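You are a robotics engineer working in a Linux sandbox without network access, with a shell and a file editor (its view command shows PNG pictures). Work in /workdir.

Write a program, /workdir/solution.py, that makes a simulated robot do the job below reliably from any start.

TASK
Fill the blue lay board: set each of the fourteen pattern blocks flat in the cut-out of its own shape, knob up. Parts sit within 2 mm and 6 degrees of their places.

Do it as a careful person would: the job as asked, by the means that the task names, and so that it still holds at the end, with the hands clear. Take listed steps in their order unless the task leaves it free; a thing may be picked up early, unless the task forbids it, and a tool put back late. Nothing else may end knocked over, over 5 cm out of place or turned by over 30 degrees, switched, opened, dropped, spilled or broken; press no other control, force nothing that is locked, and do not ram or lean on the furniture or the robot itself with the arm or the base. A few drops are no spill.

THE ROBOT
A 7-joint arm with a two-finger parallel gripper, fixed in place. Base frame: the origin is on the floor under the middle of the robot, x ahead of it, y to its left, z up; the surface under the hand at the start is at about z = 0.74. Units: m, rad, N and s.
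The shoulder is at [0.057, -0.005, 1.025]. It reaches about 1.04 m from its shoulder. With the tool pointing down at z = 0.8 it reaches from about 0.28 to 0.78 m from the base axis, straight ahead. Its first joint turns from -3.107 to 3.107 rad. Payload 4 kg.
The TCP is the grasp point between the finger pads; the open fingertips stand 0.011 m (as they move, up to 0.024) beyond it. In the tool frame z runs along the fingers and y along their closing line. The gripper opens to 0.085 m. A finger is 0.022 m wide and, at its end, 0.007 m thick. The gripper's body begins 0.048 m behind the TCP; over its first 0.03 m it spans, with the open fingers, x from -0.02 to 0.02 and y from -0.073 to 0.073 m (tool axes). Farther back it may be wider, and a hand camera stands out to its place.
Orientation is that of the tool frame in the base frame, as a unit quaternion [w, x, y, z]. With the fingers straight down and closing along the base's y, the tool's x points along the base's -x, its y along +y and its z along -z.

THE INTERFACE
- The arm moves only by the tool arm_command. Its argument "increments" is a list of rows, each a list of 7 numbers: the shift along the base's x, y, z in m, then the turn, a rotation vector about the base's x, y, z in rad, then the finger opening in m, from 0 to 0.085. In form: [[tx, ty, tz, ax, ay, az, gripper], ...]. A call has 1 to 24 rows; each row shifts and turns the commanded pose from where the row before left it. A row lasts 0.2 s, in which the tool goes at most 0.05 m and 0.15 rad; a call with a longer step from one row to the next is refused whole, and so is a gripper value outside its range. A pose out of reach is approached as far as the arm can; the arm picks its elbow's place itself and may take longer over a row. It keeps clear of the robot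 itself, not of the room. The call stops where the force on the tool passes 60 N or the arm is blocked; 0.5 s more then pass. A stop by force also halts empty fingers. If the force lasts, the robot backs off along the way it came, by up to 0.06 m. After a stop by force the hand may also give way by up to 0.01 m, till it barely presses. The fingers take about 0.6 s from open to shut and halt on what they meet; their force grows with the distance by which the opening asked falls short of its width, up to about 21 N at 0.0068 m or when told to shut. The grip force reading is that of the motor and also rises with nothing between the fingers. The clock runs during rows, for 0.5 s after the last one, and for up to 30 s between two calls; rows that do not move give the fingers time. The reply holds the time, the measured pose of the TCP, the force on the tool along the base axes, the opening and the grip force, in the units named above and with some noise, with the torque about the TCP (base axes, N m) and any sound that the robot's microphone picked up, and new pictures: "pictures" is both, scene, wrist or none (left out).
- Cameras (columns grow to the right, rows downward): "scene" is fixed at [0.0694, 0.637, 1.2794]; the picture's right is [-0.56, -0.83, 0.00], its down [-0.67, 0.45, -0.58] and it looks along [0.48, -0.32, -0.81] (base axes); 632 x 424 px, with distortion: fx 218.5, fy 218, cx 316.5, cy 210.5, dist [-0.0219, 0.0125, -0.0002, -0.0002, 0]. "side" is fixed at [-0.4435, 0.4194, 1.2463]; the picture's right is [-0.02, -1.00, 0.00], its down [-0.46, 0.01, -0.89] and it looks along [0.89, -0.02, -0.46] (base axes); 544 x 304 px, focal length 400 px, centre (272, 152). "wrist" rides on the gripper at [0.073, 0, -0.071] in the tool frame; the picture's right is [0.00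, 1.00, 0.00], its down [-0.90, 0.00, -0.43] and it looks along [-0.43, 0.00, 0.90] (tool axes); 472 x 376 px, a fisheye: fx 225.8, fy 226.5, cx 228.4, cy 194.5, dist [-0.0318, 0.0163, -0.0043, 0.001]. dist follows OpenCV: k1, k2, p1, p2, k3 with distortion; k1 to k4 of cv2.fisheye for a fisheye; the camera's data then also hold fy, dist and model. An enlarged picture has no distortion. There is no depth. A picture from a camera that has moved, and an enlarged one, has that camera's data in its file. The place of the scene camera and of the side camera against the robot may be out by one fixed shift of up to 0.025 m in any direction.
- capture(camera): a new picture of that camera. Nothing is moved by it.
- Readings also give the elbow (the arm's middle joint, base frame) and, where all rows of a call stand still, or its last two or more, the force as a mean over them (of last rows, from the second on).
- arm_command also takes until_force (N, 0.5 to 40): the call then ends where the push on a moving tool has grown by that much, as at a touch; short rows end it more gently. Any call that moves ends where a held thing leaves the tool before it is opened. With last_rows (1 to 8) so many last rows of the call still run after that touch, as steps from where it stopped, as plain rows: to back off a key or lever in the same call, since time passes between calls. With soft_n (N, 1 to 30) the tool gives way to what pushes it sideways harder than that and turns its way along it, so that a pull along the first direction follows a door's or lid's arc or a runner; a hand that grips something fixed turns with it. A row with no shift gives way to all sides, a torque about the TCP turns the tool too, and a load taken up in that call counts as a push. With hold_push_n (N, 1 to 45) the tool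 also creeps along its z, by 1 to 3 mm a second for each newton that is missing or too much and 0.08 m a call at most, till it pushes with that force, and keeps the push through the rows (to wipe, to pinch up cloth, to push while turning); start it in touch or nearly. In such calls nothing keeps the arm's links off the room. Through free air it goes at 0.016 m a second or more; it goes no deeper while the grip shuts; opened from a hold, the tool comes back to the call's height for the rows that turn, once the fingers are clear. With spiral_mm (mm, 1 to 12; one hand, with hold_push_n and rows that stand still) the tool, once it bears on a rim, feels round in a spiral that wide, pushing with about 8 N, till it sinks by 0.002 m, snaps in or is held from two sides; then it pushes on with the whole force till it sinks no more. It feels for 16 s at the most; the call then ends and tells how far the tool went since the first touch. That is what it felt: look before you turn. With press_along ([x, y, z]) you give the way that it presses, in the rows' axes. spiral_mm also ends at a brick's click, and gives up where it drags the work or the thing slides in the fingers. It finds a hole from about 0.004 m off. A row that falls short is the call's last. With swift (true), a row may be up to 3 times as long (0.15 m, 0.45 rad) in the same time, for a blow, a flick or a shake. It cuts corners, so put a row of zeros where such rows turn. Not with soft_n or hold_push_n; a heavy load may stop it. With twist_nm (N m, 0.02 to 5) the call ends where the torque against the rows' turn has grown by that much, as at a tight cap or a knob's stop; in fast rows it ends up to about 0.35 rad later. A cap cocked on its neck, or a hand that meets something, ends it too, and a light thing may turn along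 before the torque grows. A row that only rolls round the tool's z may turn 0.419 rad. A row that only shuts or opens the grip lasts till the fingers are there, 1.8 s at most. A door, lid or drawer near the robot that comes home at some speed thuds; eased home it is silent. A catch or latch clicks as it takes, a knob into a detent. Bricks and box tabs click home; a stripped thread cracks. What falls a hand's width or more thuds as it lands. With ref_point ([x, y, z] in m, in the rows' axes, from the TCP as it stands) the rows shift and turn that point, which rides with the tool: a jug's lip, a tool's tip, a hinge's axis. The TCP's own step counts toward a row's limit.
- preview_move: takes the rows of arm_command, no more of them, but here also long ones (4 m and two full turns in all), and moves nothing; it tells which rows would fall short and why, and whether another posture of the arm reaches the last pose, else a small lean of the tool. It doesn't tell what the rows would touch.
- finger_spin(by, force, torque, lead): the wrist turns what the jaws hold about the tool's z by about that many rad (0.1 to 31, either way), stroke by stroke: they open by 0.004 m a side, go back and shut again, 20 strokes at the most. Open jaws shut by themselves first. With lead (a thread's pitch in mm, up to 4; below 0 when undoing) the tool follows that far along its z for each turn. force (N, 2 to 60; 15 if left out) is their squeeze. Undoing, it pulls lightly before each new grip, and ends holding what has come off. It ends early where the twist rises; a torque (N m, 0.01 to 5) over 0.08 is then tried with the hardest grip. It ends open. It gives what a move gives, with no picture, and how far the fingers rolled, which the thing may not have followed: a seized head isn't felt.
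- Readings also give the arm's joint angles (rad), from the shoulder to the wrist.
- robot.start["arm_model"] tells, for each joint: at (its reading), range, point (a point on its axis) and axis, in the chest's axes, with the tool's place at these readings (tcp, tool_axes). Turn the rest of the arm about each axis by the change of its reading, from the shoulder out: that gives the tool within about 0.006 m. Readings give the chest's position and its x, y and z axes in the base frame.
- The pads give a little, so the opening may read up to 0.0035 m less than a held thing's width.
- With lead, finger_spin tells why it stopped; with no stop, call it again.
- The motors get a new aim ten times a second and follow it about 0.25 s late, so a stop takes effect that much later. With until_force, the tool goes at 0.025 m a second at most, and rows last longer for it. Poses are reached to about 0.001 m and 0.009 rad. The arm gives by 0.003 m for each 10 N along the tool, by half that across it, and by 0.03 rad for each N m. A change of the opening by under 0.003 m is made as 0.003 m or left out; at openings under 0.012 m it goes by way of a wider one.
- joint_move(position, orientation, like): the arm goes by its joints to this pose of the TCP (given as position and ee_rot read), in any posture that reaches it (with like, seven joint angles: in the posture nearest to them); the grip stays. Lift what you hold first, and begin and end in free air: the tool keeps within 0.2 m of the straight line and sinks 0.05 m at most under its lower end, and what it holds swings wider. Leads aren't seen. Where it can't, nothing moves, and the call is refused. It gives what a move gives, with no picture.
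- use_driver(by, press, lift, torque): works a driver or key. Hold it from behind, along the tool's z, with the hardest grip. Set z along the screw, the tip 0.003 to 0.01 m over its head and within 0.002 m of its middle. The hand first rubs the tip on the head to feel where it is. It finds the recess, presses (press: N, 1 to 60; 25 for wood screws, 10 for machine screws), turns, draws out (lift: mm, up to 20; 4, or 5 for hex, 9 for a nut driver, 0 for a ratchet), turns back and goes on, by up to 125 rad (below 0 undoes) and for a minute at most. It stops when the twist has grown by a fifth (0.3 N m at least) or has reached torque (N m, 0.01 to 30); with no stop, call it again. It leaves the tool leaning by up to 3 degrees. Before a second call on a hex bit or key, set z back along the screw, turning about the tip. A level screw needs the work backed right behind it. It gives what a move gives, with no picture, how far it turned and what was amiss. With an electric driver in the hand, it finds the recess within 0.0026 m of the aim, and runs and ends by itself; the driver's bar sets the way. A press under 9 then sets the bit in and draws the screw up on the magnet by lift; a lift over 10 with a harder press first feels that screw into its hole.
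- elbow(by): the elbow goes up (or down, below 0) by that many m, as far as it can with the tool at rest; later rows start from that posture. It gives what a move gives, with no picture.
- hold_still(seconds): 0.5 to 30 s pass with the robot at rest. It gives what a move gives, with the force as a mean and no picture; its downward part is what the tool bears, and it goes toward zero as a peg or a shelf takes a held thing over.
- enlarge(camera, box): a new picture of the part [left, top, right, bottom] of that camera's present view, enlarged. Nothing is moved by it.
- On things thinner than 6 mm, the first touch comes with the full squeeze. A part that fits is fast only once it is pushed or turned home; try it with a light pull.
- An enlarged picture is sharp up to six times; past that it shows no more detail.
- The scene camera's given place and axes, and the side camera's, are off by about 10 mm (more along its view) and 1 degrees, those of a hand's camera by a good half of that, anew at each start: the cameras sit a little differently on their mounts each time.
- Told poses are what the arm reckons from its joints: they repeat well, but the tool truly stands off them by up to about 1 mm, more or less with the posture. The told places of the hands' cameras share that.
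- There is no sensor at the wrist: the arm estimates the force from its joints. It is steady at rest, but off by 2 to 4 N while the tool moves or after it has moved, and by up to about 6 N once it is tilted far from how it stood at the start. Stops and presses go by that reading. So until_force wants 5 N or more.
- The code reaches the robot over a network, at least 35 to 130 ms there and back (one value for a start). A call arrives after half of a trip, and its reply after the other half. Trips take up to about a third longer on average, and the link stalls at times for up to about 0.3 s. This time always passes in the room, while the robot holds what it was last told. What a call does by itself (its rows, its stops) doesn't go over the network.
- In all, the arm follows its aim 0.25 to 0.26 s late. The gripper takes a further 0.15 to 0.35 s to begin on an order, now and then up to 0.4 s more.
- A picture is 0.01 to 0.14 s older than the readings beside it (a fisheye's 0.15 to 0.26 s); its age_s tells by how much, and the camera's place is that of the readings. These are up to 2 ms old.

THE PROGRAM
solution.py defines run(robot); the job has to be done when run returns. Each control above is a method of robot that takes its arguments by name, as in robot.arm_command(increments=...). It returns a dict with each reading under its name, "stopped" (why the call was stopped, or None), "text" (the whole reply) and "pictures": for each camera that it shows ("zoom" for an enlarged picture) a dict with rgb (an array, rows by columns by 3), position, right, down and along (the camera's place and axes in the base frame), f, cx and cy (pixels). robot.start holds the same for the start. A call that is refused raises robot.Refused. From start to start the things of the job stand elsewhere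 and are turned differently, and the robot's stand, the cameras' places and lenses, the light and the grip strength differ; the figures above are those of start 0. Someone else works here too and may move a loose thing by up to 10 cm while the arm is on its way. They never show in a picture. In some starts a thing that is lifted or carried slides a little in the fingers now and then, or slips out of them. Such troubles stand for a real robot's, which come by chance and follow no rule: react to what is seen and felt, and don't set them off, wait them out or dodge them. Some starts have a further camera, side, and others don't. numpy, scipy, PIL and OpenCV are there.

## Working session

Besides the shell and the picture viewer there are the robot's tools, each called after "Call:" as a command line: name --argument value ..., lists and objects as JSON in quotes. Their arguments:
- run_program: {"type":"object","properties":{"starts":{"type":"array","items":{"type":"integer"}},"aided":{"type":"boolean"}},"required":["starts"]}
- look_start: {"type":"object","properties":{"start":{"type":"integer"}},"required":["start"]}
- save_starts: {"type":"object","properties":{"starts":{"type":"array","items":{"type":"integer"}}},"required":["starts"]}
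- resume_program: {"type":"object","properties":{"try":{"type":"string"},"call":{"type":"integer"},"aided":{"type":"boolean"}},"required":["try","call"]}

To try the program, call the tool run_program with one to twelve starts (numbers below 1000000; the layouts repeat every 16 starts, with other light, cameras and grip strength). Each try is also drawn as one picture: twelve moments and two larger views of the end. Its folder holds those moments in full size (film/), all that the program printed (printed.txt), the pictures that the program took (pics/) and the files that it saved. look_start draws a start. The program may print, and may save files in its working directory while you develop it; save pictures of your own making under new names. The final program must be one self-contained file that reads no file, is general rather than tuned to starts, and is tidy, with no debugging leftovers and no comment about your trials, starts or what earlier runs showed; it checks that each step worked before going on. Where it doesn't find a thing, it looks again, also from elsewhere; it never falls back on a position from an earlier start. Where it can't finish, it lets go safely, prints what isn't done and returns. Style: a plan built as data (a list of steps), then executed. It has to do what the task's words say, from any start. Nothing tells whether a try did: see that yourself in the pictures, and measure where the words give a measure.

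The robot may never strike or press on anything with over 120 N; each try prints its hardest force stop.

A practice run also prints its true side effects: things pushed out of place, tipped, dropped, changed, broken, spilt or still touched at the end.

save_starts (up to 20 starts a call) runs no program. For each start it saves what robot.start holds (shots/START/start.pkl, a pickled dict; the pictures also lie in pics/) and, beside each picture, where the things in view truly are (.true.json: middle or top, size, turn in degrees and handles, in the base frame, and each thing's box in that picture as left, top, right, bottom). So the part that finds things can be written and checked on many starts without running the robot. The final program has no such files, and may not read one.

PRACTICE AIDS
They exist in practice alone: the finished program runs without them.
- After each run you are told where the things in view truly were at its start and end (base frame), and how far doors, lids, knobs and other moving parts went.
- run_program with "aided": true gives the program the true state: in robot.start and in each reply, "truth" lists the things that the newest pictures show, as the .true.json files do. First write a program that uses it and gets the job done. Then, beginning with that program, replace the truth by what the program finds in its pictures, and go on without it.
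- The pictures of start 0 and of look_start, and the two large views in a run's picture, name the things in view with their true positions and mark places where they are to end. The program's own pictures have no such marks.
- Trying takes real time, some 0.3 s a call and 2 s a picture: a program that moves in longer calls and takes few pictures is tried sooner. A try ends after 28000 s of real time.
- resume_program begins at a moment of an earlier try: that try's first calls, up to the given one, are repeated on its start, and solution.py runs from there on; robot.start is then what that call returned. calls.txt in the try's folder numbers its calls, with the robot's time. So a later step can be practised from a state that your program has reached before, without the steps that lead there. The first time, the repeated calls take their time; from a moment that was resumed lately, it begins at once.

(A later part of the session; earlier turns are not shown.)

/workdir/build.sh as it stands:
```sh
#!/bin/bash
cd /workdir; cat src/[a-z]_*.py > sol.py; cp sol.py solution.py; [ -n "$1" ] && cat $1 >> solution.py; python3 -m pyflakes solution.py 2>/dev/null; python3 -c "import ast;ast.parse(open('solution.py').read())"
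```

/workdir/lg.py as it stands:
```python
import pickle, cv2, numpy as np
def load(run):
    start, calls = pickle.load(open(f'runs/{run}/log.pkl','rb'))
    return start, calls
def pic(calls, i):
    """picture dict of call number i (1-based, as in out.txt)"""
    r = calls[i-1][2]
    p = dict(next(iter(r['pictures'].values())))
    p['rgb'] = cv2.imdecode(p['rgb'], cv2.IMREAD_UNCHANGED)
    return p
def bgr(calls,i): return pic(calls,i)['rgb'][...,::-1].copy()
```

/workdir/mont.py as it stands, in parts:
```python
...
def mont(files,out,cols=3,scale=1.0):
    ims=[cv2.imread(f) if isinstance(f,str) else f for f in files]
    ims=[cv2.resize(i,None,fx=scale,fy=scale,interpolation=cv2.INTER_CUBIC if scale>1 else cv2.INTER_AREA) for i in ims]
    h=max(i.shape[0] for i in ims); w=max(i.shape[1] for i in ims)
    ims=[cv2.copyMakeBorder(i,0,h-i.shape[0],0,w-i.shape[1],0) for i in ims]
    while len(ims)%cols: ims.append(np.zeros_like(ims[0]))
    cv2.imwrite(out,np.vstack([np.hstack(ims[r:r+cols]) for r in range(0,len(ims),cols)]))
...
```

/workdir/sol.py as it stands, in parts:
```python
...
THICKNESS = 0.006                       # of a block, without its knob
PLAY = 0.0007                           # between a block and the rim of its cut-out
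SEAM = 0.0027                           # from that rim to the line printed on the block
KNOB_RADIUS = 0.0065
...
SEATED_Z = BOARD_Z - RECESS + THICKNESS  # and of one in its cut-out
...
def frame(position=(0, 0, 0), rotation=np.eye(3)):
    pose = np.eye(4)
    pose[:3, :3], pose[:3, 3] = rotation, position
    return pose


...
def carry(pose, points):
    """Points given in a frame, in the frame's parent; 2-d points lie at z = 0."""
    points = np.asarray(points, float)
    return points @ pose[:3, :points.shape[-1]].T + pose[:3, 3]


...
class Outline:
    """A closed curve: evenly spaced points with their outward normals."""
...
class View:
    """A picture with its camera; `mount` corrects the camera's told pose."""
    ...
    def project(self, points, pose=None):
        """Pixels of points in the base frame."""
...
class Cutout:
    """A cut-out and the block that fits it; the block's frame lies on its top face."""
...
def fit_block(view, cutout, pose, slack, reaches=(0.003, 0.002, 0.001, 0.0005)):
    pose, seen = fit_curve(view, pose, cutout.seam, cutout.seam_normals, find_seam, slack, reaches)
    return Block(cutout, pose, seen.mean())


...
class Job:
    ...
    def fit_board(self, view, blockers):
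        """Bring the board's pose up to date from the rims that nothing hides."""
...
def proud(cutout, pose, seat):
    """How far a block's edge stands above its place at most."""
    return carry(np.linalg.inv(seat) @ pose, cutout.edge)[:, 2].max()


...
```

View /workdir/v/a.png

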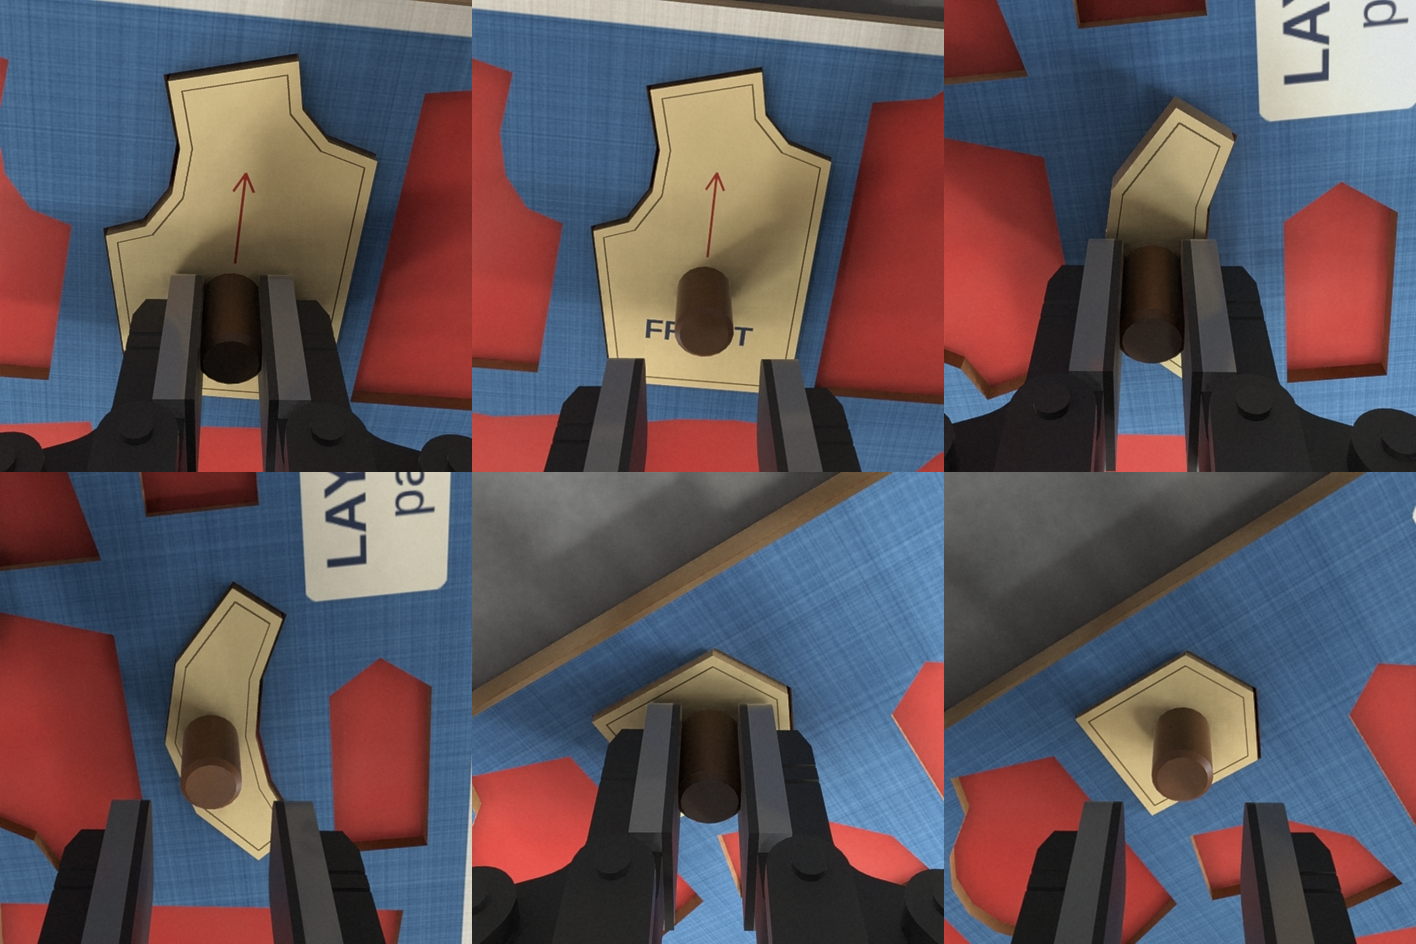

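```bash
cd /workdir && sed -i '/matplotlib/d;/^fig,ax/d;/a=ax\[k\]/d;/a.plot/d;/plt.colorbar/d' t8.py && python3 t8.py
```

```text
11 area 3551 inset med 2.82 sd 0.049 1.0
3 area 1357 inset med 2.84 sd 0.084 0.97
2 area 5951 inset med 2.74 sd 0.049 1.0
7 area 1176 inset med 2.80 sd 0.042 1.0
10 area 3722 inset med 2.78 sd 0.033 1.0
9 area 3719 inset med 2.86 sd 0.091 1.0
0 area 1150 inset med 2.81 sd 0.053 0.92
13 area 1889 inset med 2.78 sd 0.049 1.0
5 area 2538 inset med 2.81 sd 0.054 1.0
6 area 1126 inset med 2.83 sd 0.119 0.88
12 area 3554 inset med 2.87 sd 0.182 0.99
8 area 2541 inset med 2.77 sd 0.039 1.0
4 area 1150 inset med 2.79 sd 0.065 0.92
1 area 5214 inset med 2.78 sd 0.105 1.0
1 area 5214 inset med 2.77 sd 0.120 1.0
```

```bash
cd /workdir && sed -i 's/^SEAM = 0.0027 /SEAM = 0.0028 /; s/^PLAY = 0.0007 /PLAY = 0.0008 /' src/a_head.py && ./build.sh && cat > t9.py <<'EOF'
from lg import *
import sol; from sol import *
import re
np.set_printoptions(precision=2, suppress=True, linewidth=200)
start, calls = load('006_start1')
mount,cut=pickle.load(open('cal6.pkl','rb'))
cut=[Cutout(Outline(c.outline.points+c.middle)) for c in cut]
class J(Job):
    def __init__(s): s.cutouts=cut; s.board=np.eye(4)
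j=J()
for line in open('runs/006_start1/out.txt'):
    m=re.match(r'\s*(\d+) identify \[(.*?)\] (\d+)',line)
    if m: c=cut[int(m[3])]; k=int(m[3])
    m=re.match(r'\s*(\d+) check',line)
    if not m: continue
    v=View(pic(calls,int(m[1])),mount)
    b=fit_block(v,c,c.seat,np.array([0.003, 0.003, 0.003, 0.02, 0.02, 0.1]))
    seat=j.fit_board(v,[carry(b.pose,c.edge)])@c.seat
    rel=np.linalg.inv(seat)@b.pose
    print(k,round(b.score,2),rel[:3,3]*1e3,np.degrees(Rotation.from_matrix(rel[:3,:3]).as_rotvec()),'proud %.2f'%(proud(c,b.pose,seat)*1e3), 'abs z %.2f'%((b.pose[2,3]-SEATED_Z)*1e3))
    c.filled=True
EOF
python3 t9.py
```

```text
11 0.87 [-0.11 -0.25 -0.2 ] [ 0.04  0.13 -0.13] proud -0.10 abs z -0.48
3 0.77 [ 0.48  0.55 -1.07] [ 0.41 -0.18 -0.12] proud -0.83 abs z -0.40
2 0.91 [ 0.07 -0.05  0.23] [ 0.16 -0.15 -0.12] proud 0.44 abs z -0.21
7 0.87 [ 0.32 -0.35 -0.4 ] [0.27 0.01 0.11] proud -0.32 abs z 0.08
10 0.89 [-0.25  0.06 -0.74] [ 0.09  0.47 -0.54] proud -0.39 abs z -0.00
9 0.94 [-0.11  0.51 -0.05] [ 0.16  0.07 -0.2 ] proud 0.06 abs z -0.36
0 0.83 [ 0.5   0.35 -0.19] [-0.27  0.21  0.14] proud -0.06 abs z -0.50
13 0.9 [-0.47  0.19  0.01] [-0.15 -0.26  0.01] proud 0.13 abs z 0.00
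5 1.0 [-0.38  0.23 -0.22] [-0.1  -0.02 -0.2 ] proud -0.16 abs z -0.11
6 0.84 [ 0.27 -0.02 -0.89] [ 0.82  0.13 -0.24] proud -0.56 abs z -0.55
12 0.95 [ 0.24 -0.09  0.34] [-0.05 -0.09  0.11] proud 0.41 abs z -0.06Traceback (most recent call last):
  File "/workdir/t9.py", line 18, in <module>
    seat=j.fit_board(v,[carry(b.pose,c.edge)])@c.seat
         ~~~~~~~~~~~^^^^^^^^^^^^^^^^^^^^^^^^^^
  File "/workdir/sol.py", line 913, in fit_board
    raise Trouble("too little of the board is in view")
sol.Trouble: too little of the board is in view
```

```bash
cd /workdir && cat > t10.py <<'EOF'
from lg import *
from scipy.spatial.transform import Rotation as R
np.set_printoptions(precision=2, suppress=True, linewidth=200)
start, calls = load('006_start1')
def pose(r):
    w,x,y,z=r['ee_rot']; return np.array(r['position']),R.from_quat((x,y,z,w))
p,q=pose(start); cp,cq=p.copy(),q; n=0
for i,(name,kw,r) in enumerate(calls):
    if name!='arm_command': continue
    rows=np.array(kw['increments']); d=rows[:,:3].sum(0); a=rows[:,3:6].sum(0)
    for row in rows: cp=cp+row[:3]; cq=R.from_rotvec(row[3:6])*cq
    p2,q2=pose(r)
    if 50<i<125 or 220<i<245:
        print(i+1,'cmd',d*1e3,a*1e3,'got',(p2-p)*1e3,(q2*q.inv()).as_rotvec()*1e3,'lag',(p2-cp)*1e3,(q2*cq.inv()).as_rotvec()*1e3)
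    p,q=p2,q2
EOF
python3 t10.py | cut -c1-200
```

```text
52 cmd [  0.18   0.3  -22.3 ] [ 1.98 -0.26 -0.  ] got [  0.    0.6 -22.8] [0. 0. 0.] lag [ 1.05 -1.42  0.11] [-0.54 -0.46  3.51]
53 cmd [0. 0. 0.] [0. 0. 0.] got [0.  0.1 0.2] [0. 0. 0.] lag [ 1.05 -1.32  0.31] [-0.54 -0.46  3.51]
54 cmd [ 0.   0.  52.7] [0. 0. 0.] got [ 0.1  0.5 52.7] [0. 0. 0.] lag [ 1.15 -0.82  0.31] [-0.54 -0.46  3.51]
56 cmd [  92.58 -310.67    0.  ] [ -4.86  -3.1  348.59] got [  92.5 -310.9    0.3] [ -1.33  -0.47 348.89] lag [ 1.07 -1.05  0.61] [2.6  2.55 3.81]
58 cmd [ -0.65   0.25 -32.29] [-2.26 -4.05  4.18] got [ -0.1   0.6 -32.7] [-9.73 -6.42  0.01] lag [ 1.62 -0.7   0.19] [-4.89  0.18 -0.38]
60 cmd [-0.22 -0.71 -0.12] [4.91 0.13 4.  ] got [-0.7 -0.5  0.3] [ 8.24 -5.62  8.02] lag [ 1.14 -0.49  0.62] [-1.54 -5.59  3.62]
62 cmd [ 0.59 -0.1  -0.11] [-2.44  6.19 -4.45] got [ 0.6 -0.8 -0.2] [-0.66 13.98  0.  ] lag [ 1.16 -1.19  0.53] [0.3  2.21 8.08]
64 cmd [-0.23  0.59  0.18] [-1.61 -6.58 -4.37] got [0.  1.3 0.1] [-7.72 -6.37 -3.97] lag [ 1.39 -0.48  0.45] [-5.86  2.47  8.45]
66 cmd [-0.29 -0.94 -6.34] [4.36 0.34 2.  ] got [-1.  -1.2 -6.5] [ 8.26 -5.64 -1.97] lag [ 0.68 -0.74  0.3 ] [-1.97 -3.56  4.46]
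68 cmd [0. 0. 0.] [0. 0. 0.] got [0.  0.1 0. ] [0. 0. 0.] lag [ 0.68 -0.64  0.3 ] [-1.97 -3.56  4.46]
69 cmd [ 0.   0.  38.7] [0. 0. 0.] got [ 0.8  0.4 38.4] [-0.01  0.    2.  ] lag [ 1.48 -0.24 -0.  ] [-1.98 -3.56  6.46]
73 cmd [ -68.34 -331.33   31.3 ] [   1.57    6.07 -613.62] got [ -68.9 -332.3   31. ] [   1.49    7.92 -615.87] lag [ 0.92 -1.21 -0.3 ] [-3.11  0.14  4.23]
77 cmd [ 55.08 -24.09 -34.25] [   0.78    1.88 -521.36] got [ 55.4 -23.7 -34.5] [   6.43    2.53 -521.38] lag [ 1.24 -0.82 -0.55] [2.98 0.85 4.21]
79 cmd [ -0.44   0.12 -27.54] [0. 0. 0.] got [ -0.6   0.5 -26.8] [ 0.01 -0.01  1.73] lag [ 1.08 -0.44  0.19] [2.99 0.84 5.94]
80 cmd [  0.16  -0.38 -22.74] [-0.01  0.01 -1.73] got [  0.8  -0.3 -22.5] [-0.01  0.01 -1.73] lag [ 1.71 -0.36  0.43] [2.99 0.84 5.94]
81 cmd [0. 0. 0.] [0. 0. 0.] got [-0.1  0.  -0.1] [0. 0. 0.] lag [ 1.61 -0.36  0.33] [2.99 0.84 5.94]
82 cmd [ 0.   0.  53.2] [0. 0. 0.] got [-0.6  0.1 53.6] [0. 0. 0.] lag [ 1.01 -0.26  0.73] [2.99 0.84 5.94]
84 cmd [-90.8  267.32  -0.4 ] [ -11.75   -5.49 -642.02] got [-91.7 266.7   0.1] [ -12.42   -1.99 -643.91] lag [ 0.12 -0.88  1.23] [2.89 2.33 4.05]
86 cmd [  1.51   0.46 -31.5 ] [-1.27 -1.24  7.97] got [  1.8   1.  -32.6] [-4.32 -1.14  7.14] lag [ 0.41 -0.34  0.13] [-0.19  2.45  3.22]
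88 cmd [-0.41 -0.62  1.25] [0.28 1.85 1.09] got [-0.6 -0.6  1.3] [0. 0. 0.] lag [ 0.21 -0.32  0.18] [-0.47  0.6   2.13]
90 cmd [ 0.22  0.13 -6.41] [-0.15  5.04  0.96] got [ 0.6  0.2 -5.4] [0. 0. 0.] lag [ 0.6  -0.25  1.19] [-0.32 -4.44  1.17]
92 cmd [0. 0. 0.] [0. 0. 0.] got [-0.1 -0.1 -0.9] [ 7.3   3.84 -0.01] lag [ 0.5  -0.35  0.29] [ 6.99 -0.61  1.15]
93 cmd [ 0.   0.  37.1] [0. 0. 0.] got [ 0.4  0.  37.5] [-6.98  1.81  0.  ] lag [ 0.9  -0.35  0.69] [0.01 1.21 1.15]
97 cmd [ 140.09 -404.57   30.6 ] [   7.2   -6.1 -672.2] got [ 139.6 -404.9   30.7] [   4.02   -5.8  -669.09] lag [ 0.4  -0.67  0.79] [-1.87  2.02  4.26]
101 cmd [-48.77 -40.07 -32.97] [  -6.77   -0.16 2091.27] got [-48.8 -39.6 -32.4] [  -0.07    8.77 2088.23] lag [ 0.37 -0.2   1.36] [-2.66  4.3   1.23]
103 cmd [ -0.25  -0.95 -28.49] [0. 0. 0.] got [ -0.4  -1.  -29.1] [-0.   -0.01 -1.98] lag [ 0.22 -0.25  0.75] [-2.66  4.3  -0.76]
104 cmd [  0.15   0.05 -21.39] [-0.    0.01  1.98] got [  0.6   0.  -21.5] [0. 0. 0.] lag [ 0.67 -0.3   0.64] [-2.66  4.29 -2.74]
105 cmd [0. 0. 0.] [0. 0. 0.] got [0.  0.  0.2] [0.01 0.02 8.19] lag [ 0.67 -0.3   0.84] [-2.67  4.31  5.45]
106 cmd [ 0.   0.  51.7] [0. 0. 0.] got [-0.2  0.1 51.9] [ 1.98 -0.25  1.98] lag [ 0.47 -0.2   1.04] [-0.69  4.05  7.44]
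108 cmd [-101.03  586.46   -0.2 ] [ -0.43  -4.53 186.37] got [-100.9  586.6    0.1] [ -1.    -7.59 178.62] lag [ 0.6  -0.06  1.34] [-1.73  0.75 -0.32]
110 cmd [  0.18  -0.66 -31.68] [1.29 7.15 5.09] got [  0.7  -0.8 -31.7] [-0.03  0.02  8.  ] lag [ 1.12 -0.21  1.31] [-3.03 -6.4   2.6 ]
112 cmd [-0.78  0.35  0.24] [ 1.45  4.54 -3.39] got [-0.7 -0.4  0. ] [8.28 7.72 0.02] lag [ 1.2  -0.96  1.07] [ 3.82 -3.25  5.98]
114 cmd [-0.02  0.72  0.06] [-4.43 -0.33 -3.96] got [-0.4  1.9  0.2] [-5.79  6.22 -7.98] lag [0.82 0.23 1.21] [2.47 3.31 1.95]
116 cmd [ 0.2  -0.92  0.08] [ 2.37 -8.24  5.06] got [ 0.3 -1.7 -0.2] [ -2.44 -11.91   8.01] lag [ 0.92 -0.55  0.93] [-2.39 -0.36  4.91]
118 cmd [ 0.06  0.57 -6.04] [ 2.97  5.79 -4.14] got [ 0.   0.5 -5.8] [ 8.23  5.7  -7.98] lag [ 0.86 -0.62  1.17] [ 2.89 -0.47  1.06]
120 cmd [0. 0. 0.] [0. 0. 0.] got [0.  0.  0.1] [0. 0. 0.] lag [ 0.86 -0.62  1.27] [ 2.89 -0.47  1.06]
121 cmd [ 0.   0.  37.1] [0. 0. 0.] got [-0.3  0.6 37.3] [0. 0. 0.] lag [ 0.56 -0.02  1.47] [ 2.89 -0.47  1.06]
125 cmd [ -42.57 -459.28   30.8 ] [  -3.92    2.09 -969.16] got [ -42.1 -459.9   30.5] [  -3.61    2.07 -964.72] lag [ 1.03 -0.64  1.17] [ 1.26 -2.64  5.5 ]
222 cmd [  2.35  57.34 -33.12] [  13.41   -2.43 1309.79] got [  2.5  57.  -33.4] [  18.91    0.72 1311.79] lag [ 3.05 -0.49  0.52] [2.4  3.41 0.29]
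224 cmd [ -0.42   0.34 -27.63] [0. 0. 0.] got [ -0.5  -0.5 -27.6] [-0.01  0.01 -2.  ] lag [ 2.97 -1.33  0.55] [ 2.4   3.42 -1.71]
225 cmd [  0.08   0.84 -22.03] [ 0.01 -0.01  2.  ] got [  0.3   1.8 -22.1] [ 0.01 -0.01  2.  ] lag [ 3.19 -0.36  0.48] [ 2.39  3.43 -1.71]
226 cmd [0. 0. 0.] [0. 0. 0.] got [ 0.  -0.1  0.2] [-0.01  0.01 -2.  ] lag [ 3.19 -0.46  0.68] [ 2.39  3.43 -3.71]
227 cmd [ 0.   0.  51.8] [0. 0. 0.] got [-0.4  0.2 51.8] [ 0.01 -0.01  2.  ] lag [ 2.79 -0.26  0.68] [ 2.39  3.43 -1.71]
229 cmd [ 143.44 -629.95    0.  ] [    2.32    11.35 -1718.55] got [ 142.7 -630.5   -0.1] [   -5.77    13.19 -1714.32] lag [ 2.04 -0.81  0.58] [-1.39  1.41  2.49]
231 cmd [  2.27   0.98 -31.02] [ 2.01 -7.07 14.65] got [  2.8   0.5 -30.7] [ 9.37 -7.8   9.93] lag [ 2.58 -1.29  0.9 ] [ 5.96  0.7  -2.2 ]
233 cmd [-0.27  0.15 -0.01] [-7.24  0.08  5.35] got [0.3 0.1 0.5] [-12.82  -0.64   7.1 ] lag [ 3.14 -1.34  1.42] [ 0.37 -0.01 -0.46]
235 cmd [-0.35  0.22  0.01] [ 3.27  2.65 -4.25] got [-0.3  0.1 -0.3] [-1.32  1.5   0.  ] lag [ 3.19 -1.46  1.1 ] [-4.22 -1.17  3.8 ]
237 cmd [-0.37  0.13 -0.38] [ 6.7  -1.08 -3.12] got [-0.8  0.5  0. ] [12.81  0.64 -8.42] lag [ 2.76 -1.09  1.48] [ 1.88  0.55 -1.51]
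239 cmd [ 0.29 -0.53 -6.77] [-6.73 -0.59  5.57] got [-0.5 -0.8 -7.1] [-4.71 -6.87  9.71] lag [ 1.97 -1.36  1.15] [ 3.92 -5.7   2.66]
241 cmd [0. 0. 0.] [0. 0. 0.] got [0.  0.1 0. ] [0. 0. 0.] lag [ 1.97 -1.26  1.15] [ 3.92 -5.7   2.66]
242 cmd [ 0.   0.  37.7] [0. 0. 0.] got [ 0.4  0.5 37.5] [0. 0. 0.] lag [ 2.37 -0.76  0.95] [ 3.92 -5.7   2.66]
```

```bash
cd /workdir && ls runs/006_start1/film | head -20; python3 -c "
from lg import *; from mont import mont
import sol; from sol import *
s,c=load('006_start1')
mount,cut=pickle.load(open('cal6.pkl','rb'))
im=np.full((760,1040,3),255,np.uint8)
for k,q in enumerate(cut):
    P=q.outline.points+q.middle-(0.5245,0.003)
    px=np.c_[520-P[:,1]*3000,380-P[:,0]*3000].astype(np.int32)
    cv2.polylines(im,[px],True,(0,0,0),1); cv2.putText(im,str(k),tuple(px.mean(0).astype(int)),0,0.7,(0,0,255),2)
    t=cKDTree(q.outline.points)
    print(k, 'half-turn mismatch mm %.2f'%(t.query(-q.outline.points)[0].max()*1e3), [ (j,round(min(t.query(s*o.outline.points)[0].max() for s in (1,-1))*1e3,2)) for j,o in enumerate(cut) if j!=k and abs(o.outline.area/q.outline.area-1)<0.06])
mont([im,cv2.resize(bgr(c,13),(760,760))],'v/a.png',2,0.8)
"
```

```text
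00_0s.png
01_23s.png
02_47s.png
03_70s.png
04_95s.png
05_121s.png
06_145s.png
07_180s.png
08_225s.png
09_279s.png
10_347s.png
11_408s.png
0 half-turn mismatch mm 3.88 [(4, np.float64(0.28)), (6, np.float64(11.92)), (7, np.float64(9.87))]
1 half-turn mismatch mm 11.92 []
2 half-turn mismatch mm 12.13 []
3 half-turn mismatch mm 8.64 []
4 half-turn mismatch mm 3.95 [(0, np.float64(0.25)), (6, np.float64(11.92)), (7, np.float64(9.86))]
5 half-turn mismatch mm 8.76 [(8, np.float64(0.25))]
6 half-turn mismatch mm 5.47 [(0, np.float64(11.06)), (4, np.float64(11.08)), (7, np.float64(11.16))]
7 half-turn mismatch mm 3.80 [(0, np.float64(11.87)), (4, np.float64(11.96)), (6, np.float64(10.21))]
8 half-turn mismatch mm 8.72 [(5, np.float64(0.25))]
9 half-turn mismatch mm 5.40 [(10, np.float64(5.23)), (11, np.float64(7.97)), (12, np.float64(7.91))]
10 half-turn mismatch mm 5.41 [(9, np.float64(5.16)), (11, np.float64(7.91)), (12, np.float64(7.92))]
11 half-turn mismatch mm 10.37 [(9, np.float64(9.22)), (10, np.float64(8.47)), (12, np.float64(9.07))]
12 half-turn mismatch mm 10.28 [(9, np.float64(8.41)), (10, np.float64(9.22)), (11, np.float64(9.03))]
13 half-turn mismatch mm 4.81 []
```

View /workdir/v/a.png

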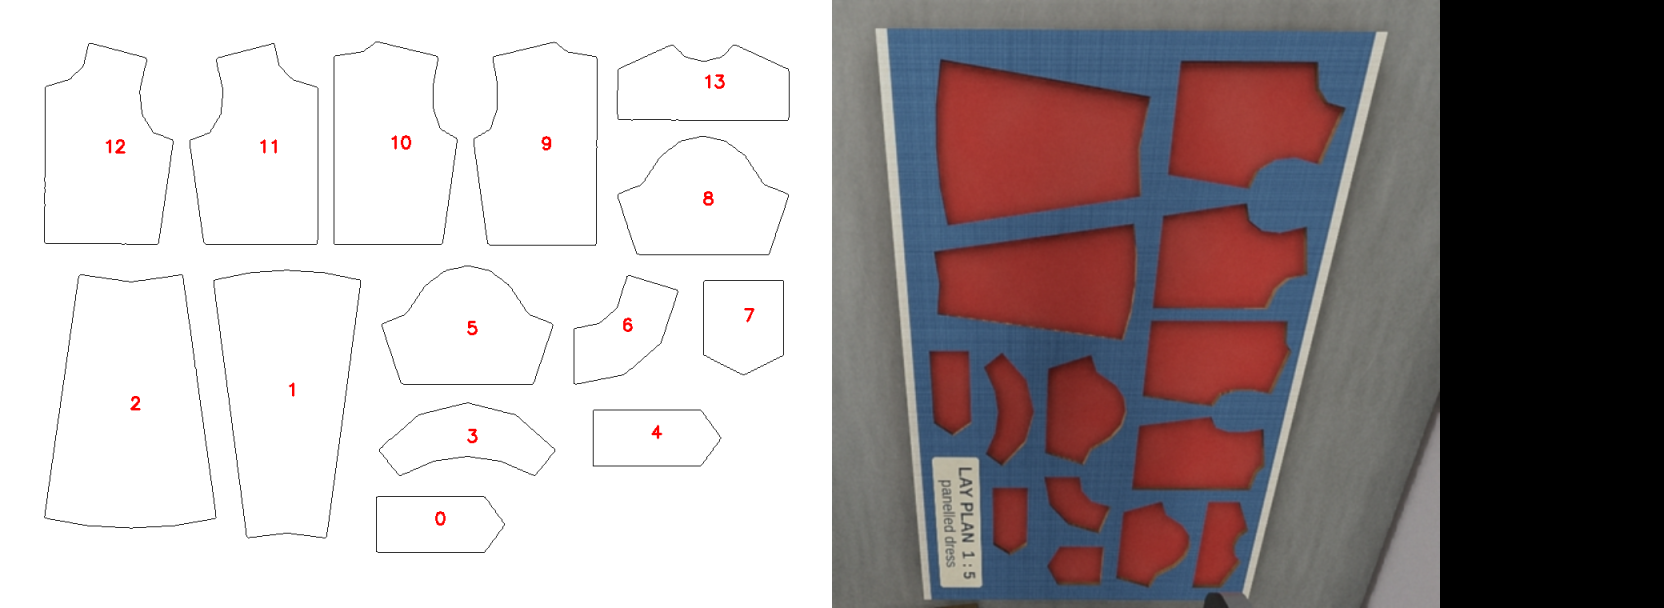

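```bash
cd /workdir && cat > t11.py <<'EOF'
from lg import *; from mont import mont
import sol; from sol import *
start, calls = load('006_start1')
mount,cut=pickle.load(open('cal6.pkl','rb'))
def tool(i):
    for k in range(i-1,0,-1):
        r=calls[k-1][2]
        if calls[k-1][0]=='arm_command':
            w,x,y,z=r['ee_rot']; return frame(r['position'],Rotation.from_quat((x,y,z,w)).as_matrix()), r['opening']
SECT=[(0.024,0.008),(0.016,0.008),(0.014,0.014),(-0.016,0.021),(-0.017,0.032),(-0.045,0.045)]
ims=[]
for i in (67,70,46,74,50,141):
    v=View(pic(calls,i),mount); T,w=tool(i); im=bgr(calls,i)
    for s in (1,-1):
        for (z0,t0),(z1,t1) in zip(SECT,SECT[1:]):
            P=np.array([(x,s*(w/2+y),z) for z,t in ((z0,t0),(z1,t1)) for x in (-.012,.012) for y in (0,t)])
            h=cv2.convexHull(np.round(v.project(carry(T,P))).astype(np.int32))
            cv2.polylines(im,[h],True,(0,255,0),1)
    ims.append(im)
mont(ims,'v/a.png',3)
EOF
python3 t11.py
```

```text
(no output)
```

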